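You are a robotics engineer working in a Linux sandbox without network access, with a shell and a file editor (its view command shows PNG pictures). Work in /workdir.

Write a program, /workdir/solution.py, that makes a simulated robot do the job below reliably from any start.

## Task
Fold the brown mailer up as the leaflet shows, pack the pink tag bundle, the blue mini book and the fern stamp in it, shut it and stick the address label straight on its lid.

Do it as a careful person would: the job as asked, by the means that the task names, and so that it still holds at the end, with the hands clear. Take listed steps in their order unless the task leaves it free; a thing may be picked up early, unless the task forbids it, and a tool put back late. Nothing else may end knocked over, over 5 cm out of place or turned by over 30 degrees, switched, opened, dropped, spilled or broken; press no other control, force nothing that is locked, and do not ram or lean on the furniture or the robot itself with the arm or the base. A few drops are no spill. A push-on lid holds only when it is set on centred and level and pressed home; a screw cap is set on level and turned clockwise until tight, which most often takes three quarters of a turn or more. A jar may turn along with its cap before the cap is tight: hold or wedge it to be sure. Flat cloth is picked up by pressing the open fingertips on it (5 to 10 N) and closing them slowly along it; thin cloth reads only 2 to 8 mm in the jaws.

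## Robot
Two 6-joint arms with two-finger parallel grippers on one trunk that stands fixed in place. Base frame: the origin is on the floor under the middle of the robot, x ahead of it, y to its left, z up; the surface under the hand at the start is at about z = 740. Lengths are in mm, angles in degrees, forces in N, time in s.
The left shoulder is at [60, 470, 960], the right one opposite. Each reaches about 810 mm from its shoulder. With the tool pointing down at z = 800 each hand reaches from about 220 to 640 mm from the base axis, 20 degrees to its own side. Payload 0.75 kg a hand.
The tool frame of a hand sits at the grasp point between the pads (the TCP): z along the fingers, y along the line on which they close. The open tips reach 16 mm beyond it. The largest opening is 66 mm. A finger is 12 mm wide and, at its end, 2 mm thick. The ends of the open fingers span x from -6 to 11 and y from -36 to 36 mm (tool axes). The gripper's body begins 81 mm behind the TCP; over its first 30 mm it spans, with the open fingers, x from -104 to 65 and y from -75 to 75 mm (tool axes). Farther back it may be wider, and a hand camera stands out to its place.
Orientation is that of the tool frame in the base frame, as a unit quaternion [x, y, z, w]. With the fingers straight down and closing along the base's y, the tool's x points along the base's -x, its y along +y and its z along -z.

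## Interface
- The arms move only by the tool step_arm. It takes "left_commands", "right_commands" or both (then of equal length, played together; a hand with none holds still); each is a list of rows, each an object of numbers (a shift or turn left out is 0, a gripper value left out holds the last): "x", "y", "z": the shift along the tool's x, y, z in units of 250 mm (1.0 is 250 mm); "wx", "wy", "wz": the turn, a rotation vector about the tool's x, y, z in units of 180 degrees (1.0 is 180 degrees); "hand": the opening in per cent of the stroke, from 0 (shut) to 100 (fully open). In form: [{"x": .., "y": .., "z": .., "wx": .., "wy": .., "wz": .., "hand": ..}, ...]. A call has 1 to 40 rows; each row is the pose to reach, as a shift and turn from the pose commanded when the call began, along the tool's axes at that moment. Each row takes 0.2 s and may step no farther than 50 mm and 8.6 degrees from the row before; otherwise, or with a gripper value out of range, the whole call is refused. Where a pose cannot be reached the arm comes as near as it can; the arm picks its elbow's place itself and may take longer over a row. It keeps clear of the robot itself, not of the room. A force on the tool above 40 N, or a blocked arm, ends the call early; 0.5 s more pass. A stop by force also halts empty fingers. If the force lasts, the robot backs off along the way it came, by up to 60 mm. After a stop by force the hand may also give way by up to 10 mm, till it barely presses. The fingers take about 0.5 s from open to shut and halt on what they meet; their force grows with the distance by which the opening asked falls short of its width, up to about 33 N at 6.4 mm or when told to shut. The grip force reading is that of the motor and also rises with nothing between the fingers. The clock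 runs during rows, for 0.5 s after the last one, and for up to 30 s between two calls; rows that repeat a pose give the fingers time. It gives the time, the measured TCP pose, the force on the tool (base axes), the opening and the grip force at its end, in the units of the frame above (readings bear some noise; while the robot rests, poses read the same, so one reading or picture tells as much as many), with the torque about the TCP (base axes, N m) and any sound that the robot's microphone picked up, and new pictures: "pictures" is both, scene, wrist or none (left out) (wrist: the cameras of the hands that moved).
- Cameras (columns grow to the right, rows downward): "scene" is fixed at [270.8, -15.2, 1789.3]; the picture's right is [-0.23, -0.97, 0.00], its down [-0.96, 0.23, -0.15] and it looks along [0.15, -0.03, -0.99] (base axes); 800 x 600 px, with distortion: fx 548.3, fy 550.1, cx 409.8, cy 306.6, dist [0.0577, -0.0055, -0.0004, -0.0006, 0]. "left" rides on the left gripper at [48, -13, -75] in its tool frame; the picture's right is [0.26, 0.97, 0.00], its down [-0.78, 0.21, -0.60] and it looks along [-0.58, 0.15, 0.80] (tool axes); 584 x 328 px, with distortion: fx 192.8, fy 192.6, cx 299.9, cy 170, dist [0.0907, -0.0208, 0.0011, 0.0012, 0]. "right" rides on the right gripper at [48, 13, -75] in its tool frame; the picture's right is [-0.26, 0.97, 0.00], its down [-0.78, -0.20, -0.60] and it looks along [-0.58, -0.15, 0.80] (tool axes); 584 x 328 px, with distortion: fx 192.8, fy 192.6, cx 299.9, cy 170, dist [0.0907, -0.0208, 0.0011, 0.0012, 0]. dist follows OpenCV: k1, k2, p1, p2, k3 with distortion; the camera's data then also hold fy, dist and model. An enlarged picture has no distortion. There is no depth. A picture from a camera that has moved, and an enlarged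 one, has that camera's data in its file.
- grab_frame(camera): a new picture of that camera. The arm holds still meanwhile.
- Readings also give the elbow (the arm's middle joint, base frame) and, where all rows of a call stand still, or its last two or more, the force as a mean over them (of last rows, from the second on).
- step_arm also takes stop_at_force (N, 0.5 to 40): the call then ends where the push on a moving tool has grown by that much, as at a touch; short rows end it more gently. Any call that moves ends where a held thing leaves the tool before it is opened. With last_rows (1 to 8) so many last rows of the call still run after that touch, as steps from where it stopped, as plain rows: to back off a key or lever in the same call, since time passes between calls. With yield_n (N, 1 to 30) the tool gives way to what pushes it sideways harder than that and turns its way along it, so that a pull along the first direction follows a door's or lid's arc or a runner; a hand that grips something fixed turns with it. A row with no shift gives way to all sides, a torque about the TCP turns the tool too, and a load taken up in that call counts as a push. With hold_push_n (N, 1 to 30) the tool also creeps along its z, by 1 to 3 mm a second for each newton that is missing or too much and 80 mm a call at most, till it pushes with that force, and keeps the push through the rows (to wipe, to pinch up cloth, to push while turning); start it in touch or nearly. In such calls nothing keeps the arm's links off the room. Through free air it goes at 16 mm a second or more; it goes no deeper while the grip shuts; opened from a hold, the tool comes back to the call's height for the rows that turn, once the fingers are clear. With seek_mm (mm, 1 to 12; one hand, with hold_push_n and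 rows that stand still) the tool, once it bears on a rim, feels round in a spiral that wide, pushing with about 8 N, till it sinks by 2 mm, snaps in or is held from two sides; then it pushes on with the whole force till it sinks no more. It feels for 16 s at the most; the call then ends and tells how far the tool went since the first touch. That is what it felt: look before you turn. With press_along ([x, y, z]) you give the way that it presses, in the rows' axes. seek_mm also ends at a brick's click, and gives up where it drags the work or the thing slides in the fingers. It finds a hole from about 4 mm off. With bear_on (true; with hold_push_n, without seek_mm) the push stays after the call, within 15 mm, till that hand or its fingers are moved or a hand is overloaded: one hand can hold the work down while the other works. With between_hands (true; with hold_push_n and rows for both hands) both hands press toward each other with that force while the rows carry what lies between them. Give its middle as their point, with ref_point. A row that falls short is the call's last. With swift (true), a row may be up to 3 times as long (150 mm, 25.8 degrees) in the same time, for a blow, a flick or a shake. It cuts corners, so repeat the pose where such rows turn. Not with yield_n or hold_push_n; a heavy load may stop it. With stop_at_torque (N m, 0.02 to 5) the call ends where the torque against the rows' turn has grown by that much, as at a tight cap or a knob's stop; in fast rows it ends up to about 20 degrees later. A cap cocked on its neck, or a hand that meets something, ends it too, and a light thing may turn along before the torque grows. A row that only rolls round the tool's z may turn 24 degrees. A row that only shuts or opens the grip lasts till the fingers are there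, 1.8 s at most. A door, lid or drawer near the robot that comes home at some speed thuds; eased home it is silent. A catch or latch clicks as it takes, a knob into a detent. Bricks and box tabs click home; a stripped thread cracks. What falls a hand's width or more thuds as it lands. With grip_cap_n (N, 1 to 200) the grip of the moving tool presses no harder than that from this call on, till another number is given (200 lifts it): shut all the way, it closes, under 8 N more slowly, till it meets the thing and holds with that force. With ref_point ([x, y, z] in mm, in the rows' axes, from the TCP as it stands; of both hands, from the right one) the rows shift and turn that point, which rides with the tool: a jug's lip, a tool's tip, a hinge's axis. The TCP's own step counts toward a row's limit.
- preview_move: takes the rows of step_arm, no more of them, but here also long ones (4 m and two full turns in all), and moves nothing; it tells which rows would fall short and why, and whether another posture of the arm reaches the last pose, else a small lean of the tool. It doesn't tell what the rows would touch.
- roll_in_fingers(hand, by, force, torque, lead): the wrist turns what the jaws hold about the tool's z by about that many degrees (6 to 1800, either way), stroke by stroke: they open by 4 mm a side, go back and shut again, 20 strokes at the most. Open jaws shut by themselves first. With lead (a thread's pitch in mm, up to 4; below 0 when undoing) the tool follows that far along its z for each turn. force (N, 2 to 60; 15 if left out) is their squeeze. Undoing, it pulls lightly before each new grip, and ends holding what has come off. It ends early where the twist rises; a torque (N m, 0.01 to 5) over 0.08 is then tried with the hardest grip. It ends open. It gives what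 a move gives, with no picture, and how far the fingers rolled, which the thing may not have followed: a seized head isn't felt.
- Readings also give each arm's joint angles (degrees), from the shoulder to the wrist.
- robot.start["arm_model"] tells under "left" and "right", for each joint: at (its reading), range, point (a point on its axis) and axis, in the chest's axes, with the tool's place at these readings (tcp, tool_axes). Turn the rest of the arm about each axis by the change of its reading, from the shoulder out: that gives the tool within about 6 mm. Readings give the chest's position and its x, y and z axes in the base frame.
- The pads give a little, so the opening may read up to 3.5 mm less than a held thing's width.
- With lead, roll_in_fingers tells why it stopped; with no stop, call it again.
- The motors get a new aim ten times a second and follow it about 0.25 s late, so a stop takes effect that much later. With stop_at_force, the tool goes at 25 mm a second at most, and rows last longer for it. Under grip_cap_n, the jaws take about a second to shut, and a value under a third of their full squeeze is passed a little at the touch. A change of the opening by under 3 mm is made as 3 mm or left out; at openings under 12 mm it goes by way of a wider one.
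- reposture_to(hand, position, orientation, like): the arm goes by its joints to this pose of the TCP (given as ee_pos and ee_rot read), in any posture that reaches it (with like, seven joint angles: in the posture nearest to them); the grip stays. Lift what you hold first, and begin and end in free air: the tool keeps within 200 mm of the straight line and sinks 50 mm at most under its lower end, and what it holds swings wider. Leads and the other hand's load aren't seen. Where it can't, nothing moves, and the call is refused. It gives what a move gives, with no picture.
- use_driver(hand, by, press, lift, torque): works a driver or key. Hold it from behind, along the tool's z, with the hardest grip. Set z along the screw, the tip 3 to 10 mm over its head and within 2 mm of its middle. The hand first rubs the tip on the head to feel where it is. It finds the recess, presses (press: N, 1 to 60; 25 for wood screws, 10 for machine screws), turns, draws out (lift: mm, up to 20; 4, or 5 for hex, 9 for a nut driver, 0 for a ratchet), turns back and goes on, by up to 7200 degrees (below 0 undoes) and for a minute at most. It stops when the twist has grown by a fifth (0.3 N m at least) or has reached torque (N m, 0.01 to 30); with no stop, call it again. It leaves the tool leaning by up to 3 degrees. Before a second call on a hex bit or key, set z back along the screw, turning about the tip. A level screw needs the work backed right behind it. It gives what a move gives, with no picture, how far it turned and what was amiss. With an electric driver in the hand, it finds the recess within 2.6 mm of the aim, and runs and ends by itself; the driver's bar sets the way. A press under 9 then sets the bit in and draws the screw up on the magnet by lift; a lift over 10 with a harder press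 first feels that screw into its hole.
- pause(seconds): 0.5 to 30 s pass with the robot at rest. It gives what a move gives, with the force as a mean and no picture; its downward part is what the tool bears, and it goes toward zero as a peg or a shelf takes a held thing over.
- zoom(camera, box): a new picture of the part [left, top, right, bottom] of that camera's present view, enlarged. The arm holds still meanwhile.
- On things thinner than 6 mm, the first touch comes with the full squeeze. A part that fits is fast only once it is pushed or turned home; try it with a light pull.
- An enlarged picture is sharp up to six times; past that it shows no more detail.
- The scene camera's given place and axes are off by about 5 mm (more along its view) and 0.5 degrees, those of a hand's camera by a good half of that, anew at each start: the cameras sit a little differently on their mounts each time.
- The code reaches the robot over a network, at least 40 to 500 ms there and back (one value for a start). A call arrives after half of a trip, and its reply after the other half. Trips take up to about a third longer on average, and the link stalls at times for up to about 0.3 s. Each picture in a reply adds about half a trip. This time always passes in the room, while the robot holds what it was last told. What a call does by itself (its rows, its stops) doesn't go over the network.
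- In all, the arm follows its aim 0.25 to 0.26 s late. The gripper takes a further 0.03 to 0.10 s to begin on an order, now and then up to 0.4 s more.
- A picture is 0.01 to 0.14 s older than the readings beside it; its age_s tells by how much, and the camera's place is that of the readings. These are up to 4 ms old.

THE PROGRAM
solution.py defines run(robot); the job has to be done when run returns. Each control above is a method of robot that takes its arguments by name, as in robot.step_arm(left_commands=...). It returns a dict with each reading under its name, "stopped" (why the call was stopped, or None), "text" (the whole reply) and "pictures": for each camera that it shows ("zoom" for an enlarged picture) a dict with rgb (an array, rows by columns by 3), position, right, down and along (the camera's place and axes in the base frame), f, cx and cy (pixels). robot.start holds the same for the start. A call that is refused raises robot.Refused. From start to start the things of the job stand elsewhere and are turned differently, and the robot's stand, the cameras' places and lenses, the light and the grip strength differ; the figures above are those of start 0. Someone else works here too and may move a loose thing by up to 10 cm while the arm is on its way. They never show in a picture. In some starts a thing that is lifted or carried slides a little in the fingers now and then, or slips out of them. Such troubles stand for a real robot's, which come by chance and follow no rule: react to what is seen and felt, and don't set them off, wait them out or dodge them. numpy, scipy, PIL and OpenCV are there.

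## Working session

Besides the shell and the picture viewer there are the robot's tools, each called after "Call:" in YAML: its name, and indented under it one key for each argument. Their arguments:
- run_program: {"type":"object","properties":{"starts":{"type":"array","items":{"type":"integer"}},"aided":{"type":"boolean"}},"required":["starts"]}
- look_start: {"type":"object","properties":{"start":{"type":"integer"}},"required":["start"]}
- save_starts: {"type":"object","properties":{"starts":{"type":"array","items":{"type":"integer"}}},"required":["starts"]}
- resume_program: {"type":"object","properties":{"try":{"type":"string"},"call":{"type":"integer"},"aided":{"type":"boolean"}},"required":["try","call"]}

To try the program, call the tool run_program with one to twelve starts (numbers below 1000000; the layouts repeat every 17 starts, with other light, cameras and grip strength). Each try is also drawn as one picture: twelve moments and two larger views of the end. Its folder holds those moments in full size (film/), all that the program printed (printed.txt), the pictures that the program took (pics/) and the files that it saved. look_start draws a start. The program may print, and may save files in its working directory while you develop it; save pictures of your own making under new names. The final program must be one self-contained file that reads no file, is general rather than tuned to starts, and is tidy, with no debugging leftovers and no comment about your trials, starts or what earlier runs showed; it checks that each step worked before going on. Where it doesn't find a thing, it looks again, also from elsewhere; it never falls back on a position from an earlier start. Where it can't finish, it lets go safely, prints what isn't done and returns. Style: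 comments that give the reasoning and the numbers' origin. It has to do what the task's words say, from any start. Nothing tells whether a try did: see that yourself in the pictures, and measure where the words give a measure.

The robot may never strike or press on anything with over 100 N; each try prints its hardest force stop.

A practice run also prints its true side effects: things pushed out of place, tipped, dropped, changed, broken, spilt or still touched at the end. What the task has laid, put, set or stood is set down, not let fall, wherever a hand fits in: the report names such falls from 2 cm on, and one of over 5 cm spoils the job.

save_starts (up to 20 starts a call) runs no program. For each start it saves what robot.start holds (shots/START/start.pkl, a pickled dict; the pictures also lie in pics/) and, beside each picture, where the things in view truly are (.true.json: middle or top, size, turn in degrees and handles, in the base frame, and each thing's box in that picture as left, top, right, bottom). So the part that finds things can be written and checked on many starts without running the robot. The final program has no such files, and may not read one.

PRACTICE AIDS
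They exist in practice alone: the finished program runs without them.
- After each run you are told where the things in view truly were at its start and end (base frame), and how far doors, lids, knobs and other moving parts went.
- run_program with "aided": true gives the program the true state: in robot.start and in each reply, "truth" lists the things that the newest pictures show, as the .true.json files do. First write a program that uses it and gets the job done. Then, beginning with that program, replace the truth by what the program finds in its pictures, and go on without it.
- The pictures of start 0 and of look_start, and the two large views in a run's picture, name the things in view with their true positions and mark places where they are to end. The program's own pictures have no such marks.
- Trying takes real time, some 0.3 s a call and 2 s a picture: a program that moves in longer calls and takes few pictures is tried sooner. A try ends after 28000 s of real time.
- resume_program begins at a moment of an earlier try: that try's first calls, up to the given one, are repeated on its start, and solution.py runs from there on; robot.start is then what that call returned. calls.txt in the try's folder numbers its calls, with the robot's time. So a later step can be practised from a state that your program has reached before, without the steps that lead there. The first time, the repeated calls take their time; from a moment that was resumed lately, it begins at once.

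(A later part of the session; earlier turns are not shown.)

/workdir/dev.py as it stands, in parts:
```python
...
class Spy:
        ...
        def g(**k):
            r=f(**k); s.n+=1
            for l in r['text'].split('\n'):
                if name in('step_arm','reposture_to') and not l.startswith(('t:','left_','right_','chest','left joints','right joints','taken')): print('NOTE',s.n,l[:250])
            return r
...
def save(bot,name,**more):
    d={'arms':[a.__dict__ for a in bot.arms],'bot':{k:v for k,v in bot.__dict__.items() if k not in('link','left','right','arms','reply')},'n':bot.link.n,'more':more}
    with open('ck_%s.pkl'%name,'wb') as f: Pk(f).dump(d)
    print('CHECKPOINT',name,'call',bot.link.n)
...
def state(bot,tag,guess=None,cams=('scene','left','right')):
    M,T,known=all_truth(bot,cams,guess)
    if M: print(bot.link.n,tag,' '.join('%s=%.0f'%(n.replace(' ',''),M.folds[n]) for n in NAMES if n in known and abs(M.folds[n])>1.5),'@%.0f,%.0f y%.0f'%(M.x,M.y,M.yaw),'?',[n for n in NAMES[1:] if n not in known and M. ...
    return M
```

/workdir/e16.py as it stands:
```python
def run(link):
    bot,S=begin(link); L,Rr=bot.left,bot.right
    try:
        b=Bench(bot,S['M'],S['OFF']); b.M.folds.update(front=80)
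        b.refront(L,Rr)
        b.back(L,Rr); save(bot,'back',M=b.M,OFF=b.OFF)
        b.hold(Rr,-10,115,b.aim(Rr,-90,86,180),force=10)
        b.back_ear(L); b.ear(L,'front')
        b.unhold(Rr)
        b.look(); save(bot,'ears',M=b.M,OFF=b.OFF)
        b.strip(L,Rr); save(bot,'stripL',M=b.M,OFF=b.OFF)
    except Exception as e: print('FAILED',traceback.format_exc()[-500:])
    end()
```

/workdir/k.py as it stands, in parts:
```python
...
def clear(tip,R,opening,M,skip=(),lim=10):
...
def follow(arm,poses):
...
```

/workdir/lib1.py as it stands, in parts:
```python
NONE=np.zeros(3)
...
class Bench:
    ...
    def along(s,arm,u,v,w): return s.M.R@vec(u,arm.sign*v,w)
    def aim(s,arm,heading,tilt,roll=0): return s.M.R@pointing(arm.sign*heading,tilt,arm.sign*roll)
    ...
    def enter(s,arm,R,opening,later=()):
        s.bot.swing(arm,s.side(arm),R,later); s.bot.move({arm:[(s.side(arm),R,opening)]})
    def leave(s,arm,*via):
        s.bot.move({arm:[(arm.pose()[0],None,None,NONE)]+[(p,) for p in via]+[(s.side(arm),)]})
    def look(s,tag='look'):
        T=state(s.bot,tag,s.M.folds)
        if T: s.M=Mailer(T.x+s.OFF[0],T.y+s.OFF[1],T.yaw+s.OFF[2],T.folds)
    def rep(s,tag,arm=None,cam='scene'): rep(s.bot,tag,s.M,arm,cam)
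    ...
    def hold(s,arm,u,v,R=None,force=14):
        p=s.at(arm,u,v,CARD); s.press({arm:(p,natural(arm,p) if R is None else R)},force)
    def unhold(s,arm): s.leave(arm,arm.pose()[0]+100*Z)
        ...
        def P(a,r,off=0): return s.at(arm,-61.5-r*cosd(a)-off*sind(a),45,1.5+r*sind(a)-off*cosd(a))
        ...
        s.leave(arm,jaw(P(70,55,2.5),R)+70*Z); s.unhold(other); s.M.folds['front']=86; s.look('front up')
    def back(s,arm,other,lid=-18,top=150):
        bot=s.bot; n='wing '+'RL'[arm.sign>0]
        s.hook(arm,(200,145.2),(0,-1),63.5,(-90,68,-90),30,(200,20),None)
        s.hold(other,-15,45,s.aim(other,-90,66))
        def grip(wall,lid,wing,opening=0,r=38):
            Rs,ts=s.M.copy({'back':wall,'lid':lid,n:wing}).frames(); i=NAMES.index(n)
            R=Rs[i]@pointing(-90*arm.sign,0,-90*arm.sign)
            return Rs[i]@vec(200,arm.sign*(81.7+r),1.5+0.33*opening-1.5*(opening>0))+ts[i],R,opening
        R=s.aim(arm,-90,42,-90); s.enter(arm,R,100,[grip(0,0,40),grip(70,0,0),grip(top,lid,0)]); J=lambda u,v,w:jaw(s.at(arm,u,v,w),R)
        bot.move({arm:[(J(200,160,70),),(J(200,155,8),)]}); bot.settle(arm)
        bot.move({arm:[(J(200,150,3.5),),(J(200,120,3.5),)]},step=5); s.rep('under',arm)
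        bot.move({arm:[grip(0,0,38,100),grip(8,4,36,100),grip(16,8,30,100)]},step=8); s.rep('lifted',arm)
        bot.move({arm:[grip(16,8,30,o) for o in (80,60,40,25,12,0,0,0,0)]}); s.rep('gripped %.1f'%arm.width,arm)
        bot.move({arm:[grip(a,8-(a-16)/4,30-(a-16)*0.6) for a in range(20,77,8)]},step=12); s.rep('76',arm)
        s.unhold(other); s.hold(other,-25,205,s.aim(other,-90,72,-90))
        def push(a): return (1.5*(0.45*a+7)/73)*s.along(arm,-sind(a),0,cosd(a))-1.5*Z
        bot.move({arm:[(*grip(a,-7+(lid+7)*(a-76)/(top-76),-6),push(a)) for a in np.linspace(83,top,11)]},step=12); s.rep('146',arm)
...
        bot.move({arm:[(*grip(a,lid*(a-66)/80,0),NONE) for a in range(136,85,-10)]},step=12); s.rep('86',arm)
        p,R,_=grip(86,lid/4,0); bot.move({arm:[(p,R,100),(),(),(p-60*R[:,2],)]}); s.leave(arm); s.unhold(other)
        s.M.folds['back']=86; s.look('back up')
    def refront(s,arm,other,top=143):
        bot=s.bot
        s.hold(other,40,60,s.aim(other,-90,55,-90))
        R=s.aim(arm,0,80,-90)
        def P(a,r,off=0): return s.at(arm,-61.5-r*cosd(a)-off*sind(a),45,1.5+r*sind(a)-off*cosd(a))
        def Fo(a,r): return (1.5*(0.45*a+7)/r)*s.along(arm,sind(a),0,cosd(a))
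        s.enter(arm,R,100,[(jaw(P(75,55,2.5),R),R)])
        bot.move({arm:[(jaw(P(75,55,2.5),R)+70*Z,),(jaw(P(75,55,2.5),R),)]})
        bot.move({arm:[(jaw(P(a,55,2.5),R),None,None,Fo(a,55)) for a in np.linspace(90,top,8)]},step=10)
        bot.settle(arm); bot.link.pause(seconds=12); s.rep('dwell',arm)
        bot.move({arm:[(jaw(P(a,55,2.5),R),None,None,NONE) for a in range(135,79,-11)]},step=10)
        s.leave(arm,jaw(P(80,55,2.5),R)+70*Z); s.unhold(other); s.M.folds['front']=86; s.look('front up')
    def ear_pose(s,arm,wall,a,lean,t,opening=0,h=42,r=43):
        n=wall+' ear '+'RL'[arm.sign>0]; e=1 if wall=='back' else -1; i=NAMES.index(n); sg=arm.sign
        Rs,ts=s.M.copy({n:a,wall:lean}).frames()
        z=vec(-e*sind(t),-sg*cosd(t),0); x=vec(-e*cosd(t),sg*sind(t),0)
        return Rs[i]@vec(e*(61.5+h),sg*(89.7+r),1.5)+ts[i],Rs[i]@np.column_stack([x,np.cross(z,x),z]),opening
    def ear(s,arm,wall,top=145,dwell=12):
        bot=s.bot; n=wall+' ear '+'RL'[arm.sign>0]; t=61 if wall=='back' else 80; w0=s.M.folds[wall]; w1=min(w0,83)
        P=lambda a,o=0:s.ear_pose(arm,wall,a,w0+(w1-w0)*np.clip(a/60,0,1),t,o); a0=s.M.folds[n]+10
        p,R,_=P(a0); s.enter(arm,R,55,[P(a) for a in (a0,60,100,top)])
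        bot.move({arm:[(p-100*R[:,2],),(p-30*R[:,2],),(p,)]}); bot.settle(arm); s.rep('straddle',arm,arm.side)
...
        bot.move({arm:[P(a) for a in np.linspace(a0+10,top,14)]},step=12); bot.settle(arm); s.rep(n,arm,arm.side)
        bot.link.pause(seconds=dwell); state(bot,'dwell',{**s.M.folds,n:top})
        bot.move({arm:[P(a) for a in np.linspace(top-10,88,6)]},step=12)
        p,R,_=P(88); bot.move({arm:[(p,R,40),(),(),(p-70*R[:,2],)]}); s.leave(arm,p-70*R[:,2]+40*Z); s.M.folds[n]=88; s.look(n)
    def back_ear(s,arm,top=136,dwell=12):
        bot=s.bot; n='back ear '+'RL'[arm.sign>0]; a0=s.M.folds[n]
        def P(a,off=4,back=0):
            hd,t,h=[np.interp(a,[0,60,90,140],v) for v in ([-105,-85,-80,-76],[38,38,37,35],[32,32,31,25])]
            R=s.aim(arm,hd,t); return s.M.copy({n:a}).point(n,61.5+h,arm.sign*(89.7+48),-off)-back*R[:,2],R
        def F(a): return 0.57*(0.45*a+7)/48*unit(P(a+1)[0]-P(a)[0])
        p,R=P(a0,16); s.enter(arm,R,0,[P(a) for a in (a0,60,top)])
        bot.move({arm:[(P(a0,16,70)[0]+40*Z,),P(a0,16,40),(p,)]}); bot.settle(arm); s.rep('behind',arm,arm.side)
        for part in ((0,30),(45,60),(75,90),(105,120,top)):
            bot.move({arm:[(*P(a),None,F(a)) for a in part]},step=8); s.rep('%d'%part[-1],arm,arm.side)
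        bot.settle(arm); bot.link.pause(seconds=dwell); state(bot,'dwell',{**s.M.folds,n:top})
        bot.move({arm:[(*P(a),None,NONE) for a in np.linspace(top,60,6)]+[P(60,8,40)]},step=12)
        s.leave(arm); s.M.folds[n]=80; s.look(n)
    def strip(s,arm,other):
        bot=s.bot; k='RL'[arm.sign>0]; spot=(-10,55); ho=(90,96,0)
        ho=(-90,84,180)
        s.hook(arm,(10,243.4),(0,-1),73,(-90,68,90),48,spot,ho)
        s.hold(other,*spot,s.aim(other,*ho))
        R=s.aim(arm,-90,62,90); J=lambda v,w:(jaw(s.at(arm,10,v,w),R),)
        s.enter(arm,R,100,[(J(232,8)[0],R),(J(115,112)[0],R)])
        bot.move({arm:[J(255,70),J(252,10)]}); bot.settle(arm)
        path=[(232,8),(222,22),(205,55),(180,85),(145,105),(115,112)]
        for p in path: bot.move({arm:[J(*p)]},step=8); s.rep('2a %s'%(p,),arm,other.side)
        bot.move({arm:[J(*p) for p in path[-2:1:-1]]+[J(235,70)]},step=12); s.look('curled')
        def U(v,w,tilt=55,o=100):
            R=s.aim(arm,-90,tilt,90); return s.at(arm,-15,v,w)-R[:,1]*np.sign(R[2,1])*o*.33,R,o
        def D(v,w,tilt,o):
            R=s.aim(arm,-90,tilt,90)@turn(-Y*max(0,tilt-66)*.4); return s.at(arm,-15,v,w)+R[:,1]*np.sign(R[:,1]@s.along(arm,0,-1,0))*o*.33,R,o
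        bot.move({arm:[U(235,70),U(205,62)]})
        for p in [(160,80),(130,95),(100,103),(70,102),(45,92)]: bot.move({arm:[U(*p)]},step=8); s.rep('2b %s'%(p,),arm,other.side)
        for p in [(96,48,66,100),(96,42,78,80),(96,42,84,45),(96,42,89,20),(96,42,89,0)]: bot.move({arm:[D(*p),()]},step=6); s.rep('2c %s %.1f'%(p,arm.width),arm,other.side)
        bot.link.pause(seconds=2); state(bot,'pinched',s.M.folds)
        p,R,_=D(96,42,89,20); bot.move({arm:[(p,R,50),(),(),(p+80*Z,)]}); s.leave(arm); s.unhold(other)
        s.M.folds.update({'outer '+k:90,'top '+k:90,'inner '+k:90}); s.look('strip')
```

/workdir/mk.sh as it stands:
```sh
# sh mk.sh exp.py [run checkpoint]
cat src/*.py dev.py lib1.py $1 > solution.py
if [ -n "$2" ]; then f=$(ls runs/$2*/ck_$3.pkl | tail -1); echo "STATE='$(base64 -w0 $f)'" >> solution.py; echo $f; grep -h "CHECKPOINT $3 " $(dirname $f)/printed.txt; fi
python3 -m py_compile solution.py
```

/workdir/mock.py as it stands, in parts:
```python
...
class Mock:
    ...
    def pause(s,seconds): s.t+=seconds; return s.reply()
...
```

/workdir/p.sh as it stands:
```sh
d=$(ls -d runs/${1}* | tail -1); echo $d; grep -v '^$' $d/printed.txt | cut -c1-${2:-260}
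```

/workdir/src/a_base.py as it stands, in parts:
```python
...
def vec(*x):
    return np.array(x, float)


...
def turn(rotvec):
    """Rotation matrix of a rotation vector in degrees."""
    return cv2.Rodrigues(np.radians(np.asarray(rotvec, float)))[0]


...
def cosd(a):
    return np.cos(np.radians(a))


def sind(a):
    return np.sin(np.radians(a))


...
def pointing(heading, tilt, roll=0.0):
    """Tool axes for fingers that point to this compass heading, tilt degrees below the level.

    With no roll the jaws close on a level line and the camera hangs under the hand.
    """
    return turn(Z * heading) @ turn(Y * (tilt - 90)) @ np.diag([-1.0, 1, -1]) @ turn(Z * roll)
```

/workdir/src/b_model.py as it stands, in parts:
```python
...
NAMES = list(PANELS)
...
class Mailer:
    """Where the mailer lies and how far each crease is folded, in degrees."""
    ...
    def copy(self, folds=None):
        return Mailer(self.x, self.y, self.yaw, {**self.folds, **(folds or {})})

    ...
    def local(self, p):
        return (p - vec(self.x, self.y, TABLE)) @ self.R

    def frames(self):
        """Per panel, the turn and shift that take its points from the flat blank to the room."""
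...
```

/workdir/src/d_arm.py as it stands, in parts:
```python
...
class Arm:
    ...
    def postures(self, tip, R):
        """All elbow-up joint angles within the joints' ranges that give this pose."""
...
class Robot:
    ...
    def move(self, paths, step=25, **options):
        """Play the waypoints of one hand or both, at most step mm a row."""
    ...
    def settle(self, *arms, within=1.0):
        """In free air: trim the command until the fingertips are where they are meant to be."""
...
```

View /workdir/view/g.png

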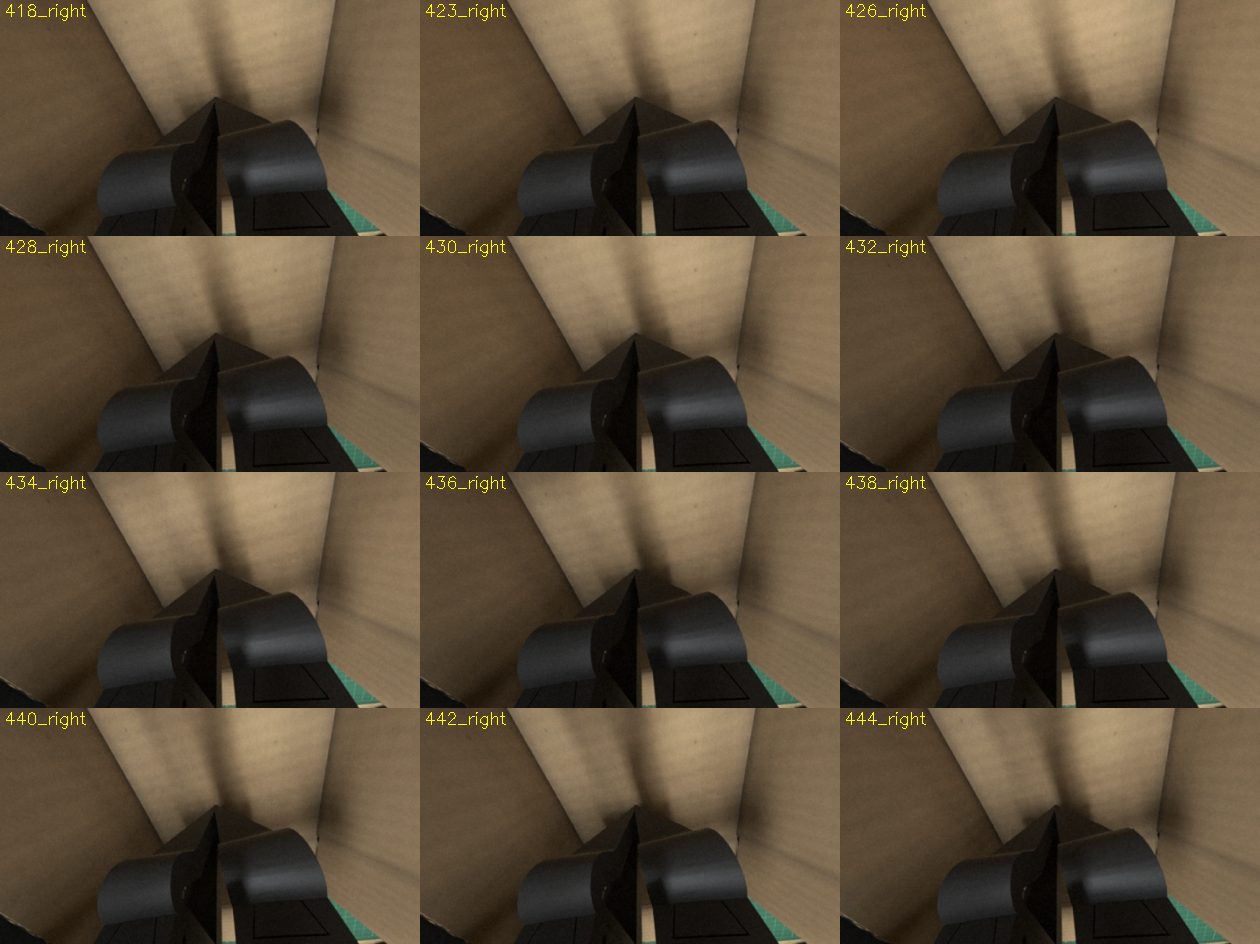

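```bash
cd /workdir && ls runs/024*/pics | grep png | tail -4; python3 -c "
from PIL import Image
import glob
a=Image.open(sorted(glob.glob('runs/024*/pics/*left.png'))[-1]).resize((876,492),Image.LANCZOS)
b=Image.open(sorted(glob.glob('runs/024*/pics/*scene.png'))[-1]); print(b.size)
f=Image.open('runs/024_start16/film.png'); print(f.size)
o=Image.new('RGB',(1300,900)); o.paste(a,(0,0)); o.paste(f.crop((0,600,1280,1000)),(0,500)); o.save('view/g.png')"
```

```text
444_right.png
446_scene.png
447_left.png
448_right.png
(800, 600)
(1280, 1000)
```

View /workdir/view/g.png

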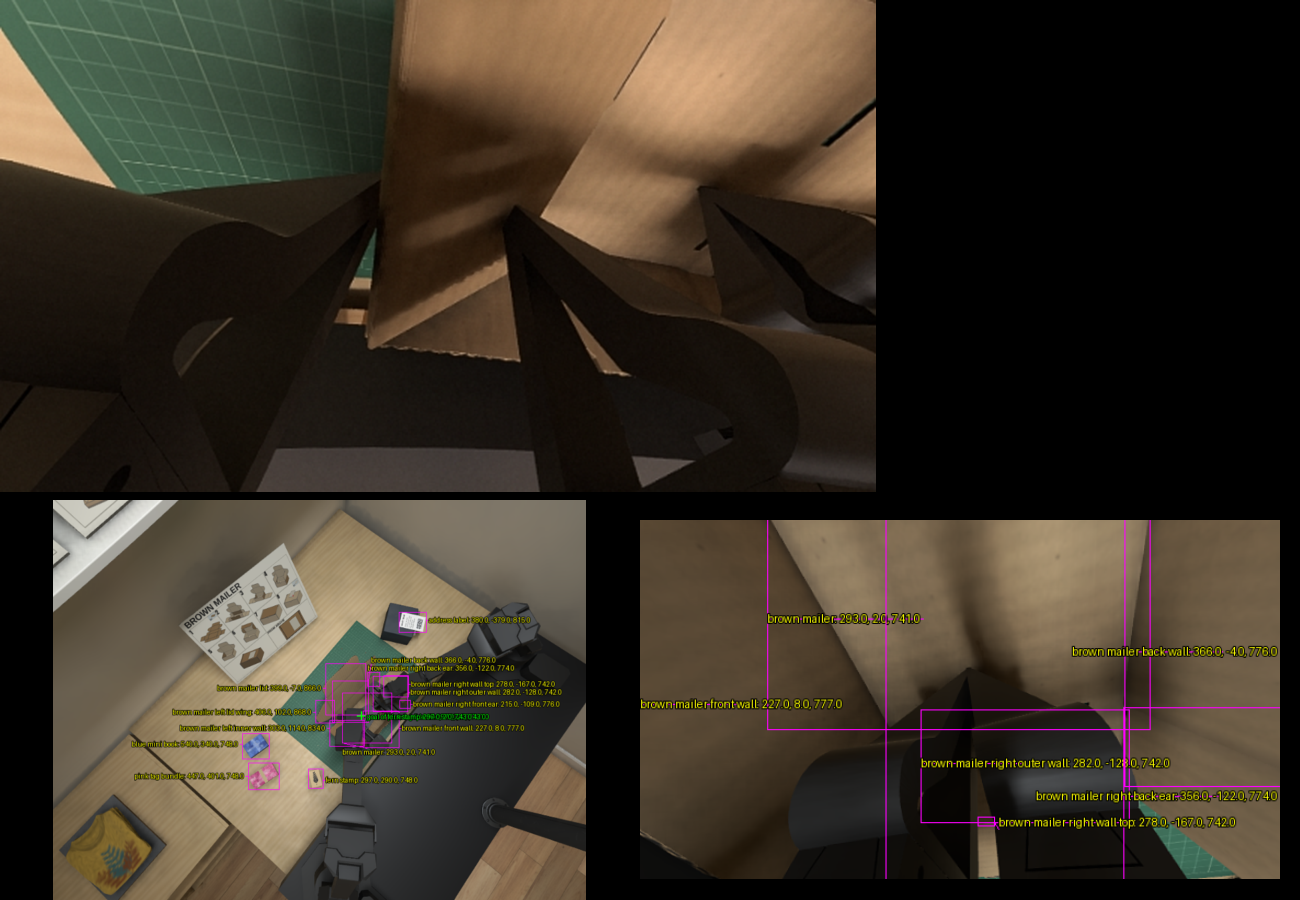

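```bash
cd /workdir
cat > /tmp/a.py <<'E'
exec(open('k.py').read()); exec(open('lib1.py').read())
class B: pass
b=Bench(B(),Mailer(300,-15,0,{'front':86,'back':87,'lid':-8,'wing L':4,'front ear L':-12}),None)
arm=L; n='back ear L'
for t in (54,58,62):
  print('t',t)
  for a,o,bk in [(70,55,60),(70,55,25),(70,55,0),(90,0,0),(110,0,0),(130,0,0),(146,0,0)]:
    p,R,_=b.ear_pose(arm,'back',a,87,t,o,h=45); print(' ',a,clear(p-bk*R[:,2],R,o,b.M.copy({n:a}),(n,),16))
  print(follow(arm,[b.ear_pose(arm,'back',a,87,t,0,h=45) for a in np.linspace(66,146,12)]))
E
python3 /tmp/a.py
```

```text
t 54
  70 {}
  70 {}
  70 {}
  90 {}
  110 {'cam>front': 12}
  130 {'knob>lid': 9, 'knob>flap': 12, 'cam>front': 12}
  146 {'rail>lid': 0, 'knob>lid': 2, 'knob>flap': 6, 'knob>wing L': 15, 'finger>back': 14, 'finger>lid': 14}
['margin 9 j5 22..95 j4 -63..-27 j6 97..126 elbow 46', 'margin 9 j5 -95..-22 j4 117..153 j6 -83..-54 elbow 46']
t 58
  70 {}
  70 {}
  70 {'knob>wing L': 11}
  90 {}
  110 {'knob>lid': 10, 'knob>flap': 14, 'knob>wing L': 15}
  130 {'knob>lid': 1, 'knob>flap': 7, 'knob>wing L': 10}
  146 {'rail>lid': 0, 'knob>lid': 0, 'knob>flap': 0, 'knob>wing L': 6, 'finger>back': 13, 'finger>lid': 12}
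['margin 12 j5 23..91 j4 -48..-24 j6 81..126 elbow 50', 'margin 12 j5 -91..-23 j4 132..156 j6 -99..-54 elbow 50']
t 62
  70 {}
  70 {}
  70 {'knob>lid': 11, 'knob>wing L': 3}
  90 {'knob>lid': 8, 'knob>flap': 15, 'knob>wing L': 7}
  110 {'knob>lid': 0, 'knob>flap': 7, 'knob>wing L': 6}
  130 {'rail>lid': 11, 'knob>lid': 0, 'knob>flap': 3, 'knob>wing L': 0}
  146 {'rail>lid': 0, 'knob>lid': 0, 'knob>flap': 0, 'knob>wing L': 0, 'finger>back': 12, 'finger>lid': 10}
['margin 14 j5 25..87 j4 -36..-21 j6 67..125 elbow 54', 'margin 14 j5 -87..-25 j4 144..159 j6 -113..-55 elbow 54']
```

```bash
cd /workdir && python3 - <<'E'
s=open('lib1.py').read()
a=s.index("    def ear(s"); b=s.index("    def back_ear")
s=s[:a]+'''    def ear(s,arm,wall,dwell=12):
        bot=s.bot; n=wall+' ear '+'RL'[arm.sign>0]; t,top,h=(53,144,45) if wall=='back' else (80,147,42); w0=s.M.folds[wall]
        a0=s.M.folds[n]+8; P=lambda a,o=0,w=None:s.ear_pose(arm,wall,a,w or w0+(85-w0)*np.clip((a-a0)/40,0,1),t,o,h)
        p,R,_=P(a0); s.enter(arm,R,55,[P(a) for a in (a0,100,top)])
        bot.move({arm:[(p-60*R[:,2]+60*Z,),(p-60*R[:,2],),(p-30*R[:,2],),(p,)]}); bot.settle(arm); s.rep('straddle',arm,arm.side)
        bot.move({arm:[P(a0,o) for o in (30,15,0,0,0)]}); s.rep('grip %.1f'%arm.width,arm,arm.side)
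        bot.move({arm:[P(a) for a in np.linspace(a0+10,top,int((top-a0)/10))]},step=12); bot.settle(arm); s.rep(n,arm,arm.side)
        bot.link.pause(seconds=dwell); state(bot,'dwell',{**s.M.folds,n:top})
        bot.move({arm:[P(a) for a in np.linspace(top-10,90,6)]+[P(90,0,90)]},step=12); bot.settle(arm); bot.link.pause(seconds=5); s.rep('stood',arm,arm.side)
        p,R,_=P(90,0,90); bot.move({arm:[(p,R,40),(),()]}); s.leave(arm,p-60*R[:,2],p-60*R[:,2]+60*Z); s.M.folds[n]=88; s.M.folds[wall]=87; s.look(n)
'''+s[b:]
s=s.replace("def back_ear(s,arm,top=136,dwell=12):","def back_ear(s,arm,top=125):")
s=s.replace("for part in ((0,30),(45,60),(75,90),(105,120,top)):","for part in ((0,30,45,60),(75,90,105,top)):")
s=s.replace("bot.settle(arm); bot.link.pause(seconds=dwell); state(bot,'dwell',{**s.M.folds,n:top})\n        bot.move({arm:[(*P(a),None,NONE) for a in np.linspace(top,60,6)]+[P(60,8,40)]},step=12)\n        s.leave(arm); s.M.folds[n]=80","bot.move({arm:[(*P(a),None,NONE) for a in np.linspace(top,50,6)]+[P(50,8,40)]},step=12)\n        s.leave(arm); s.M.folds[n]=60")
s=s.replace("lid=-18,top=150","lid=-27,top=156").replace("(a-76)/(top-76),-6),push(a))","(a-76)/(top-76),-6-6*(a-76)/(top-76)),push(a))")
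s=s.replace("s.unhold(other); s.hold(other,-25,205,s.aim(other,-90,72,-90))","s.unhold(other); s.rep('free'); s.hold(other,-25,205,s.aim(other,-90,72,-90)); s.rep('held',other)")
s=s.replace("s.rep('146',arm)","s.rep('146',arm); s.rep('  holder',other)")
s=s.replace("top=143):","top=147):")
s=s.replace("p,R,_=grip(86,lid/4,0); bot.move({arm:[(p,R,100),(),(),(p-60*R[:,2],)]}); s.leave(arm)","p,R,_=grip(86,lid/4,0); bot.move({arm:[(p,R,100),(),()]}); s.leave(arm,p-60*R[:,2])")
s=s.replace("bot.move({arm:[(p,R,50),(),(),(p+80*Z,)]}); s.leave(arm); s.unhold(other)","bot.move({arm:[(p,R,50),(),()]}); s.leave(arm,p+80*Z); s.unhold(other)")
s=s.replace("""        for p in path: bot.move({arm:[J(*p)]},step=8); s.rep('2a %s'%(p,),arm,other.side)""","""        bot.move({arm:[J(*p) for p in path]},step=8); s.rep('2a',arm,other.side)""")
s=s.replace("""        for p in [(160,80),(130,95),(100,103),(70,102),(45,92)]: bot""","""        bot.move({arm:[U(160,80),U(130,95)]},step=8)
        for p in [(100,103),(70,102),(45,92)]: bot""")
open('lib1.py','w').write(s)
E
sed -i "s/b.back_ear(L); b.ear(L,'front')/b.back_ear(L); b.ear(L,'back'); b.ear(L,'front')/" e16.py
sh mk.sh e16.py 021 B && python3 mock.py 16 | grep -v '@332' | cut -c1-200
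```

```text
runs/021_start16/ck_B.pkl
CHECKPOINT B call 177
  hook [-0.1  0.1 -0.1] [-0.1  0.1 -0.1] [-0.1  0.1 -0.1] [-0.1 -0.1 -0.1]
CHECKPOINT back call 249
MOCK call 273 hands near 29.0
MOCK call 279 hands near 21.0
MOCK call 293 hands near 30.0
CHECKPOINT ears call 310
  hook [-0.1  0.1 -0.1] [-0.1  0.1 -0.1] [-0.2  0.2 -0.1] [-0.3  0.  -0.1]
MOCK call 351 hands near 29.0
MOCK call 363 hands near 20.0
MOCK call 364 left limit [  43.    5.  106. -171.  -74.   40.]
CHECKPOINT stripL call 368
start 16 t 339 calls 191
```

Call:
resume_program:
  try: "021_start16"
  call: 177
  aided: true

```text
start 16: the program ran to its end; ended at 420 s after 77 calls; force stops 1, the hardest at 40 N; side effects: parcel left dust is still touched; parcel right inner is still touched; picture: runs/025_start16/film.png
truly, at the start (base frame, mm): brown mailer middle [332.0, -29.0, 741.0], turned -87.0 degrees; pink tag bundle middle [447.0, 401.0, 748.0], turned -108.0 degrees; brown mailer inside top [336.0, -29.0, 743.0], turned -87.0 degrees; blue mini book middle [540.0, 340.0, 748.0], turned 75.0 degrees; fern stamp middle [297.0, 290.0, 748.0], turned -36.0 degrees; address label middle [380.0, -379.0, 815.0], turned -65.0 degrees; brown mailer back wall middle [430.0, -23.0, 741.0], turned to -0.0 degrees (shut 90.0, open 0.0); brown mailer front wall middle [234.0, -35.0, 741.0], turned to 0.0 degrees (shut 90.0, open 0.0); brown mailer right outer wall middle [339.0, -159.0, 741.0], turned to 0.0 degrees (shut 90.0, open 0.0); brown mailer right back ear middle [435.0, -141.0, 741.0], turned to 0.0 degrees (shut 90.0, open 0.0); brown mailer right front ear middle [242.0, -152.0, 741.0], turned to -0.0 degrees (shut 90.0, open 0.0); brown mailer left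 outer wall middle [324.0, 101.0, 741.0], turned to 0.0 degrees (shut 90.0, open 0.0); brown mailer right wall top middle [342.0, -199.0, 741.0], turned to 0.0 degrees (shut 90.0, open 0.0); brown mailer left back ear middle [421.0, 94.0, 741.0], turned to 0.0 degrees (shut 90.0, open 0.0); brown mailer left front ear middle [228.0, 83.0, 741.0], turned to -0.0 degrees (shut 90.0, open 0.0); brown mailer lid middle [526.0, -18.0, 741.0], turned to -0.0 degrees (shut 90.0, open 0.0)
truly, at the end (base frame, mm): brown mailer middle [299.0, -18.0, 741.0], turned -95.0 degrees; pink tag bundle middle [447.0, 401.0, 748.0], turned -108.0 degrees; brown mailer inside top [303.0, -19.0, 743.0], turned -95.0 degrees; blue mini book middle [540.0, 340.0, 748.0], turned 75.0 degrees; fern stamp middle [297.0, 290.0, 748.0], turned -36.0 degrees; address label middle [380.0, -379.0, 815.0], turned -65.0 degrees; brown mailer right inner wall middle [281.0, -227.0, 741.0], turned to 0.4 degrees (shut 90.0, open 0.0); brown mailer left lid wing middle [267.0, 94.0, 826.0], turned to -4.1 degrees (shut 90.0, open 0.0); brown mailer right wall top middle [284.0, -188.0, 742.0], turned to -0.4 degrees (shut 90.0, open 0.0); brown mailer left front ear middle [239.0, 104.0, 776.0], turned to -12.7 degrees (shut 90.0, open 0.0); brown mailer right outer wall middle [288.0, -148.0, 742.0], turned to 0.0 degrees (shut 90.0, open 0.0); brown mailer left outer wall middle [310.0, 111.0, 742.0], turned to 0.0 degrees (shut 90.0, open 0.0); brown mailer right back ear middle [327.0, -138.0, 769.0], turned to -16.8 degrees (shut 90.0, open 0.0); brown mailer left wall top middle [313.0, 151.0, 742.0], turned to 0.0 degrees (shut 90.0, open 0.0); brown mailer left back ear middle [347.0, 94.0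, 769.0], turned to -16.8 degrees (shut 90.0, open 0.0); brown mailer left inner wall middle [317.0, 190.0, 742.0], turned to -0.0 degrees (shut 90.0, open 0.0)
truly, parts that move: brown mailer back wall turns from 90 (shut) to 0 (open) degrees: -0 at the start, -0 to 70.2 on the way, 59.4 at the end; brown mailer front wall turns from 90 (shut) to 0 (open) degrees: 0 at the start, 0 to 146.3 on the way, 86.9 at the end; brown mailer right outer wall turns from 90 (shut) to 0 (open) degrees: 0 at the start, -4.6 to 0.2 on the way, 0 at the end; brown mailer right back ear turns from 90 (shut) to 0 (open) degrees: 0 at the start, -17 to 0 on the way, -16.8 at the end; brown mailer right front ear turns from 90 (shut) to 0 (open) degrees: -0 at the start, -26.9 to -0 on the way, -12.7 at the end; brown mailer left outer wall turns from 90 (shut) to 0 (open) degrees: 0 at the start, 0 to 0.5 on the way, 0 at the end; brown mailer right wall top turns from 90 (shut) to 0 (open) degrees: 0 at the start, -0.4 to 1.9 on the way, -0.4 at the end; brown mailer left back ear turns from 90 (shut) to 0 (open) degrees: 0 at the start, -17 to 0 on the way, -16.8 at the end
```

```bash
cd /workdir && sh p.sh 025 200 | sed 's/frontear/fe/g; s/backear/be/g'
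```

```text
runs/025_start16
191 dwell  tip [18. 45. 39.] err [ 1.9 -0.1 -0.5] F [ 0. -1.  6.] front=146 feL=-27 feR=-27 @304,-18,741 y-2 t0
197 front up front=86 feL=-13 feR=-13 @304,-18 y-2 ? []
  hook [-0.3  0.4 -1.7] [-0.1 -0.1 -1.2] [ 1.1 -0.3  2. ] [-1.7  3.3  0.3]
214 hooked  wingL=32 @302,-13,742 y-1 t0
220 look front=86 feL=-13 feR=-13 @303,-12 y-1 ? []
234 under  tip [202. 101.  27.] err [ 2.   3.  -0.8] F [-7.  5.  4.] front=87 feR=-13 wingL=16 @303,-12,741 y-1 t0
236 lifted  tip [171. 100.  87.] err [-1.3  1.  -3.3] F [ 8. -2. -5.] back=14 front=87 feR=-13 lid=8 wingL=32 @303,-12,741 y-1 t0
238 gripped 1.8  tip [184. 116.  63.] err [ 0.3  1.4 -2.7] F [-4.  2.  3.] back=14 front=87 feR=-13 lid=9 wingL=31 @304,-12,741 y-2 t0
240 76  tip [112. 124. 127.] err [ 5.7  4.5 -5.2] F [-2.  2.  1.] back=70 front=87 feR=-13 wingL=-2 @304,-12,742 y-2 t0
242 free  back=60 lid=7 wingL=-3 @289,-12,746 y-3 t3
248 held  tip [ -25. -205.    2.] err [ 0.  -0.3  0.2] F [-2. -0. 20.] feR=-13 innerR=3 lid=7 outerR=-5 topR=2 wingL=-3 @288,-11,747 y-2 t0
250 146  tip [-40. 125.  95.] err [0.1 6.5 7.6] F [-5. 22. 18.] beL=-6 beR=-6 feL=-13 feR=-13 wingL=-6 @292,-13,741 y-3 t0
251   holder  tip [ -24. -208.    2.] err [ 1.  -2.7 -0.1] F [-3. -7. 26.] beL=-6 beR=-6 feL=-13 feR=-13 wingL=-6 @292,-13,741 y-3 t0
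NOTE 254 stops so far: 1, the hardest at 40 N
NOTE 254 stopped in row 1 (left hand): the force on the tool passed its limit at 40 N (the readings are from after the stop); the commanded pose is now the measured one
FAILED on.py", line 833, in back
    bot.settle(arm); bot.link.pause(seconds=12); s.rep('dwell',arm); state(bot,'dwell',dict(back=top,lid=lid))
    ~~~~~~~~~~^^^^^
  File "solution.py", line 464, in settle
    self.move(paths)
    ~~~~~~~~~^^^^^^^
  File "solution.py", line 438, in move
    raise Failed(self.reply['stopped'])
<run_path>.Failed: stopped in row 1 (left hand): the force on the tool passed its limit at 40 N (the readings are from after the stop); the commanded pose is now the measured one
```

```bash
cd /workdir && cat > /tmp/a.py <<'E'
exec(open('k.py').read()); exec(open('lib1.py').read())
M=Mailer(300,-15,0,{'front':86,'front ear L':-12}); n='wing L'; i=NAMES.index(n)
def grip(wall,lid,wing,u=200,r=38,yaw=0):
    m=M.copy({'back':wall,'lid':lid,n:wing}); Rs,ts=m.frames()
    R=Rs[i]@turn(Z*yaw)@pointing(-90,0,-90)
    return Rs[i]@vec(u,81.7+r,1.5)+ts[i],R,m
for wall,lid,wing in ((146,-40,-6),(140,-10,-6),(150,-18,-6),(150,-25,-6),(156,-27,-12)):
  for u,r in ((200,38),(175,30),(225,35)):
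    p,R,m=grip(wall,lid,wing,u,r); print(wall,lid,u,M.local(p),clear(p,R,0,m,(n,),14),follow(L,[(p,R)])[-1:], L.postures(p,R)[-1])
E
python3 /tmp/a.py; grep -n '250\b' runs/025*/calls.txt | head -3; ls runs/025*/pics | tail -3
```

```text
146 -40 200 [-13. 119. 106.] {} ['margin 21 j5 -84..-84 j4 -65..-65 j6 -7..-7 elbow 130'] [ 31.  40. 130. -65. -84.  -7.]
146 -40 175 [ -7. 112.  82.] {'cam>inner L': 11} ['margin 20 j5 -85..-85 j4 -64..-64 j6 -8..-8 elbow 126'] [ 32.  46. 126. -64. -85.  -8.]
146 -40 225 [-20. 117. 130.] {} ['margin 22 j5 -83..-83 j4 -64..-64 j6 -5..-5 elbow 133'] [ 33.  35. 133. -64. -83.  -5.]
140 -10 200 [-33. 119. 101.] {} ['margin 22 j5 -83..-83 j4 -61..-61 j6 -34..-34 elbow 135'] [ 34.  39. 135. -61. -83. -34.]
140 -10 175 [-18. 112.  81.] {'cam>inner L': 14} ['margin 22 j5 -83..-83 j4 -61..-61 j6 -34..-34 elbow 129'] [ 34.  44. 129. -61. -83. -34.]
140 -10 225 [-50. 117. 120.] {'rail>platform': 4} ['margin 23 j5 -82..-82 j4 -58..-58 j6 -34..-34 elbow 138'] [ 37.  34. 138. -58. -82. -34.]
150 -18 200 [-43. 119.  89.] {'rail>platform': 8} ['margin 21 j5 -84..-84 j4 -59..-59 j6 -39..-39 elbow 135'] [ 35.  41. 135. -59. -84. -39.]
150 -18 175 [-26. 112.  70.] {'rail>inner L': 10, 'cam>inner L': 3} ['margin 21 j5 -84..-84 j4 -60..-60 j6 -38..-38 elbow 130'] [ 35.  46. 130. -60. -84. -38.]
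150 -18 225 [-60. 117. 108.] {'rail>platform': 0} ['margin 21 j5 -84..-84 j4 -56..-56 j6 -39..-39 elbow 139'] [ 38.  37. 139. -56. -84. -39.]
150 -25 200 [-36. 119.  94.] {'rail>platform': 12} ['margin 21 j5 -84..-84 j4 -61..-61 j6 -31..-31 elbow 134'] [ 34.  41. 134. -61. -84. -31.]
150 -25 175 [-22. 112.  73.] {'cam>inner L': 4} ['margin 21 j5 -84..-84 j4 -61..-61 j6 -30..-30 elbow 129'] [ 34.  46. 129. -61. -84. -30.]
150 -25 225 [-51. 117. 114.] {'rail>platform': 4} ['margin 22 j5 -83..-83 j4 -59..-59 j6 -30..-30 elbow 138'] [ 37.  36. 138. -59. -83. -30.]
156 -27 200 [-40. 119.  87.] {} ['margin 26 j5 -79..-79 j4 -67..-67 j6 -31..-31 elbow 132'] [ 34.  39. 132. -67. -79. -31.]
156 -27 175 [-26. 111.  67.] {'cam>inner L': 4} ['margin 26 j5 -79..-79 j4 -67..-67 j6 -31..-31 elbow 127'] [ 33.  44. 127. -67. -79. -31.]
156 -27 225 [-56. 116. 106.] {'rail>platform': 2} ['margin 27 j5 -78..-78 j4 -65..-65 j6 -30..-30 elbow 136'] [ 36.  35. 136. -65. -78. -30.]
158:158 250.8 s step_arm
250:250 416.9 s grab_frame
292_scene.png
293_scene.json
293_scene.png
```

View /workdir/runs/025_start16/film.png

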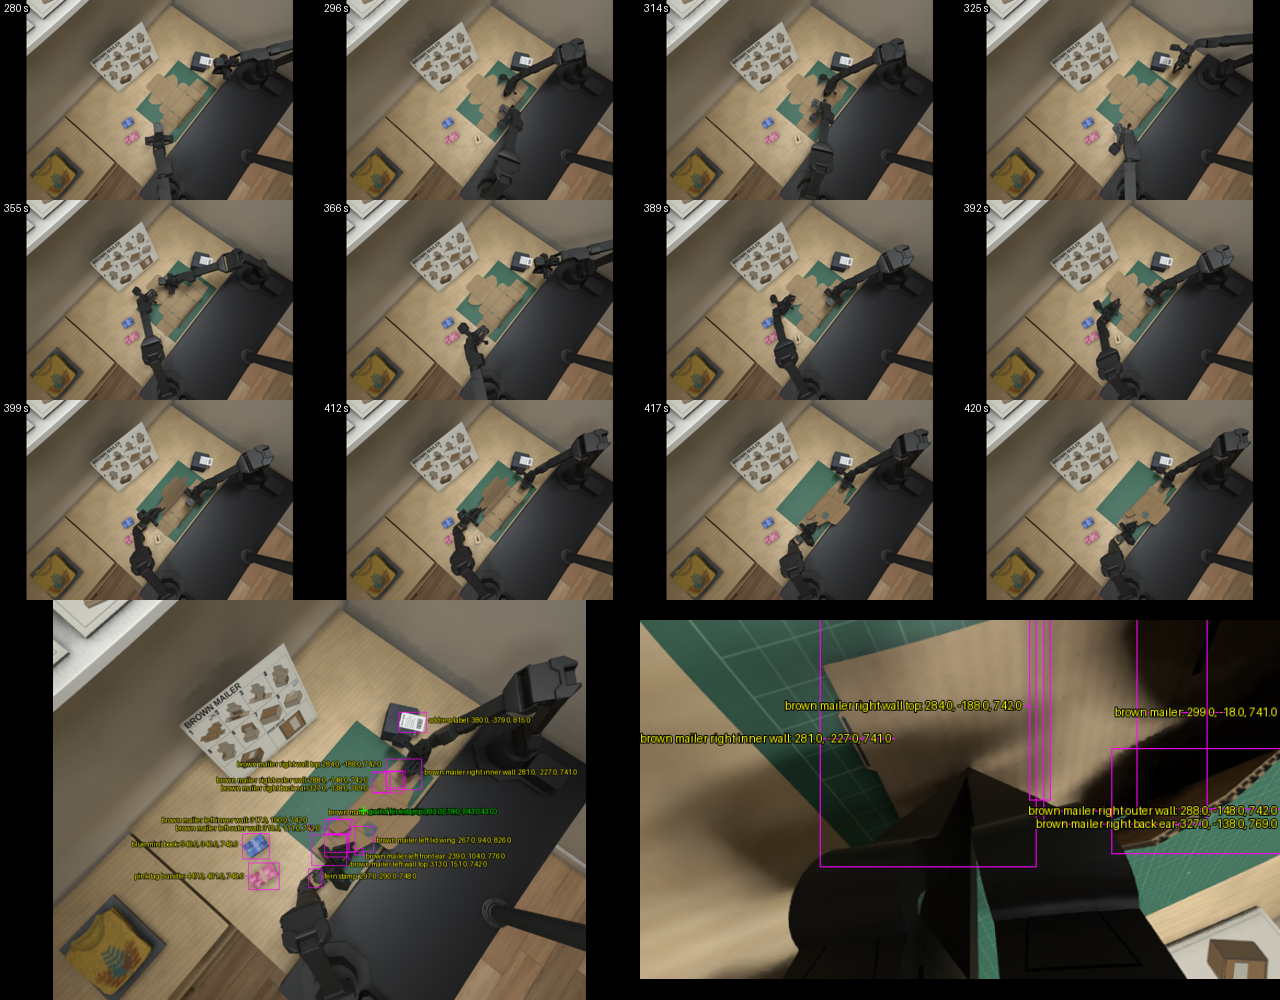

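```bash
cd /workdir && python3 -c "
from PIL import Image
import pickle,json
from util import *
b=Image.open('runs/025_start16/pics/293_scene.png'); j=json.load(open('runs/025_start16/pics/293_scene.json')); print(j)
b.crop((280,230,620,500)).resize((1190,945),Image.LANCZOS).save('view/g.png')"
```

```text
{'position': [287.8, 224.6, 1820.4], 'right': [-0.7765, -0.6301, 0.0], 'down': [-0.6173, 0.7607, -0.2008], 'along': [0.1265, -0.1559, -0.9796], 'f': 435.2, 'cx': 409.8, 'cy': 306.6, 'fy': 436.6, 'dist': [0.0577, -0.0055, -0.0004, -0.0006, 0], 'model': 'radial', 'age_s': 0.101}
```

View /workdir/view/g.png

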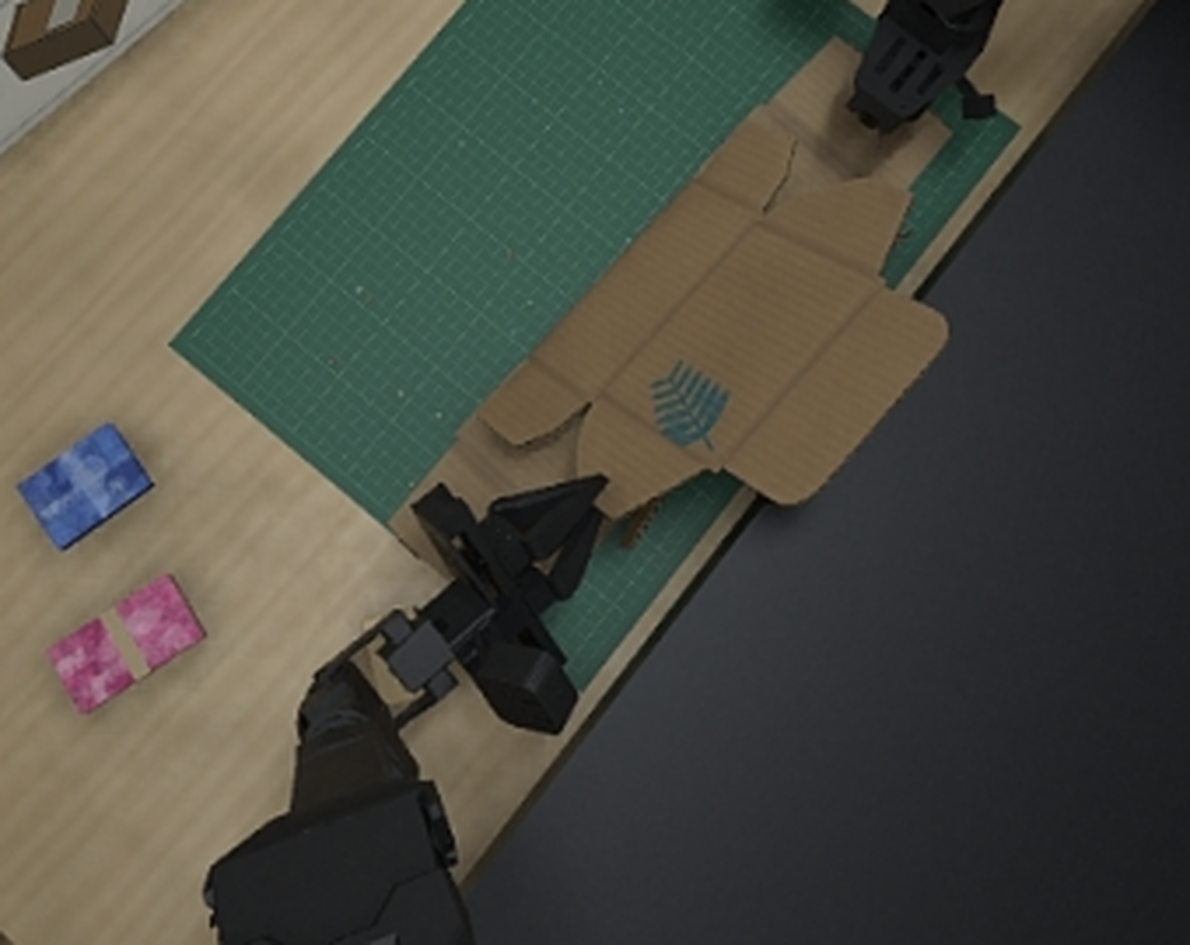

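```bash
cd /workdir
python3 - <<'E'
s=open('lib1.py').read()
a=s.index("        s.unhold(other); s.rep('free')"); b=s.index("        s.M.folds['back']=86")
s=s[:a]+'''        s.unhold(other); s.hold(other,-30,205,s.aim(other,-90,72,-90),force=6)
        def push(a): return (1.5*(0.45*a+7)/73)*s.along(arm,-sind(a),0,cosd(a))-1.0*Z
        def G(a): k=(a-76)/(top-76); return grip(a,-7+(lid+7)*k,-6-4*k)
        bot.move({arm:[(*G(a),push(a)) for a in np.linspace(83,125,7)]},step=12); s.rep('125',arm)
        s.unhold(other); s.rep('free',arm)
        bot.move({arm:[(*G(a),push(a)) for a in np.linspace(130,top,5)]},step=12); s.rep('top',arm)
        bot.settle(arm); bot.link.pause(seconds=12); s.rep('dwell',arm); state(bot,'dwell',dict(back=top,lid=lid))
        bot.move({arm:[(*grip(a,lid*(a-66)/80,0),NONE) for a in range(136,85,-10)]},step=12); s.rep('86',arm)
        p,R,_=grip(86,lid/4,0); bot.move({arm:[(p,R,100),(),()]}); s.leave(arm,p-60*R[:,2])
'''+s[b:]
s=s.replace("lid=-27,top=156","lid=-24,top=151")
open('lib1.py','w').write(s)
E
sed -i "s/b.refront(L,Rr)$/b.refront(L,Rr); save(bot,'F',M=b.M,OFF=b.OFF)/" e16.py
sh mk.sh e16.py 021 B && python3 mock.py 16 | grep -v '@332' | cut -c1-200
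```

```text
runs/021_start16/ck_B.pkl
CHECKPOINT B call 177
CHECKPOINT F call 193
  hook [-0.1  0.1 -0.1] [-0.1  0.1 -0.1] [-0.1  0.1 -0.1] [-0.1 -0.1 -0.1]
CHECKPOINT back call 249
MOCK call 273 hands near 29.0
MOCK call 279 hands near 21.0
MOCK call 293 hands near 30.0
CHECKPOINT ears call 310
  hook [-0.1  0.1 -0.1] [-0.1  0.1 -0.1] [-0.2  0.2 -0.1] [-0.3  0.  -0.1]
MOCK call 351 hands near 29.0
MOCK call 363 hands near 20.0
MOCK call 364 left limit [  43.    5.  106. -171.  -74.   40.]
CHECKPOINT stripL call 368
start 16 t 338 calls 191
```

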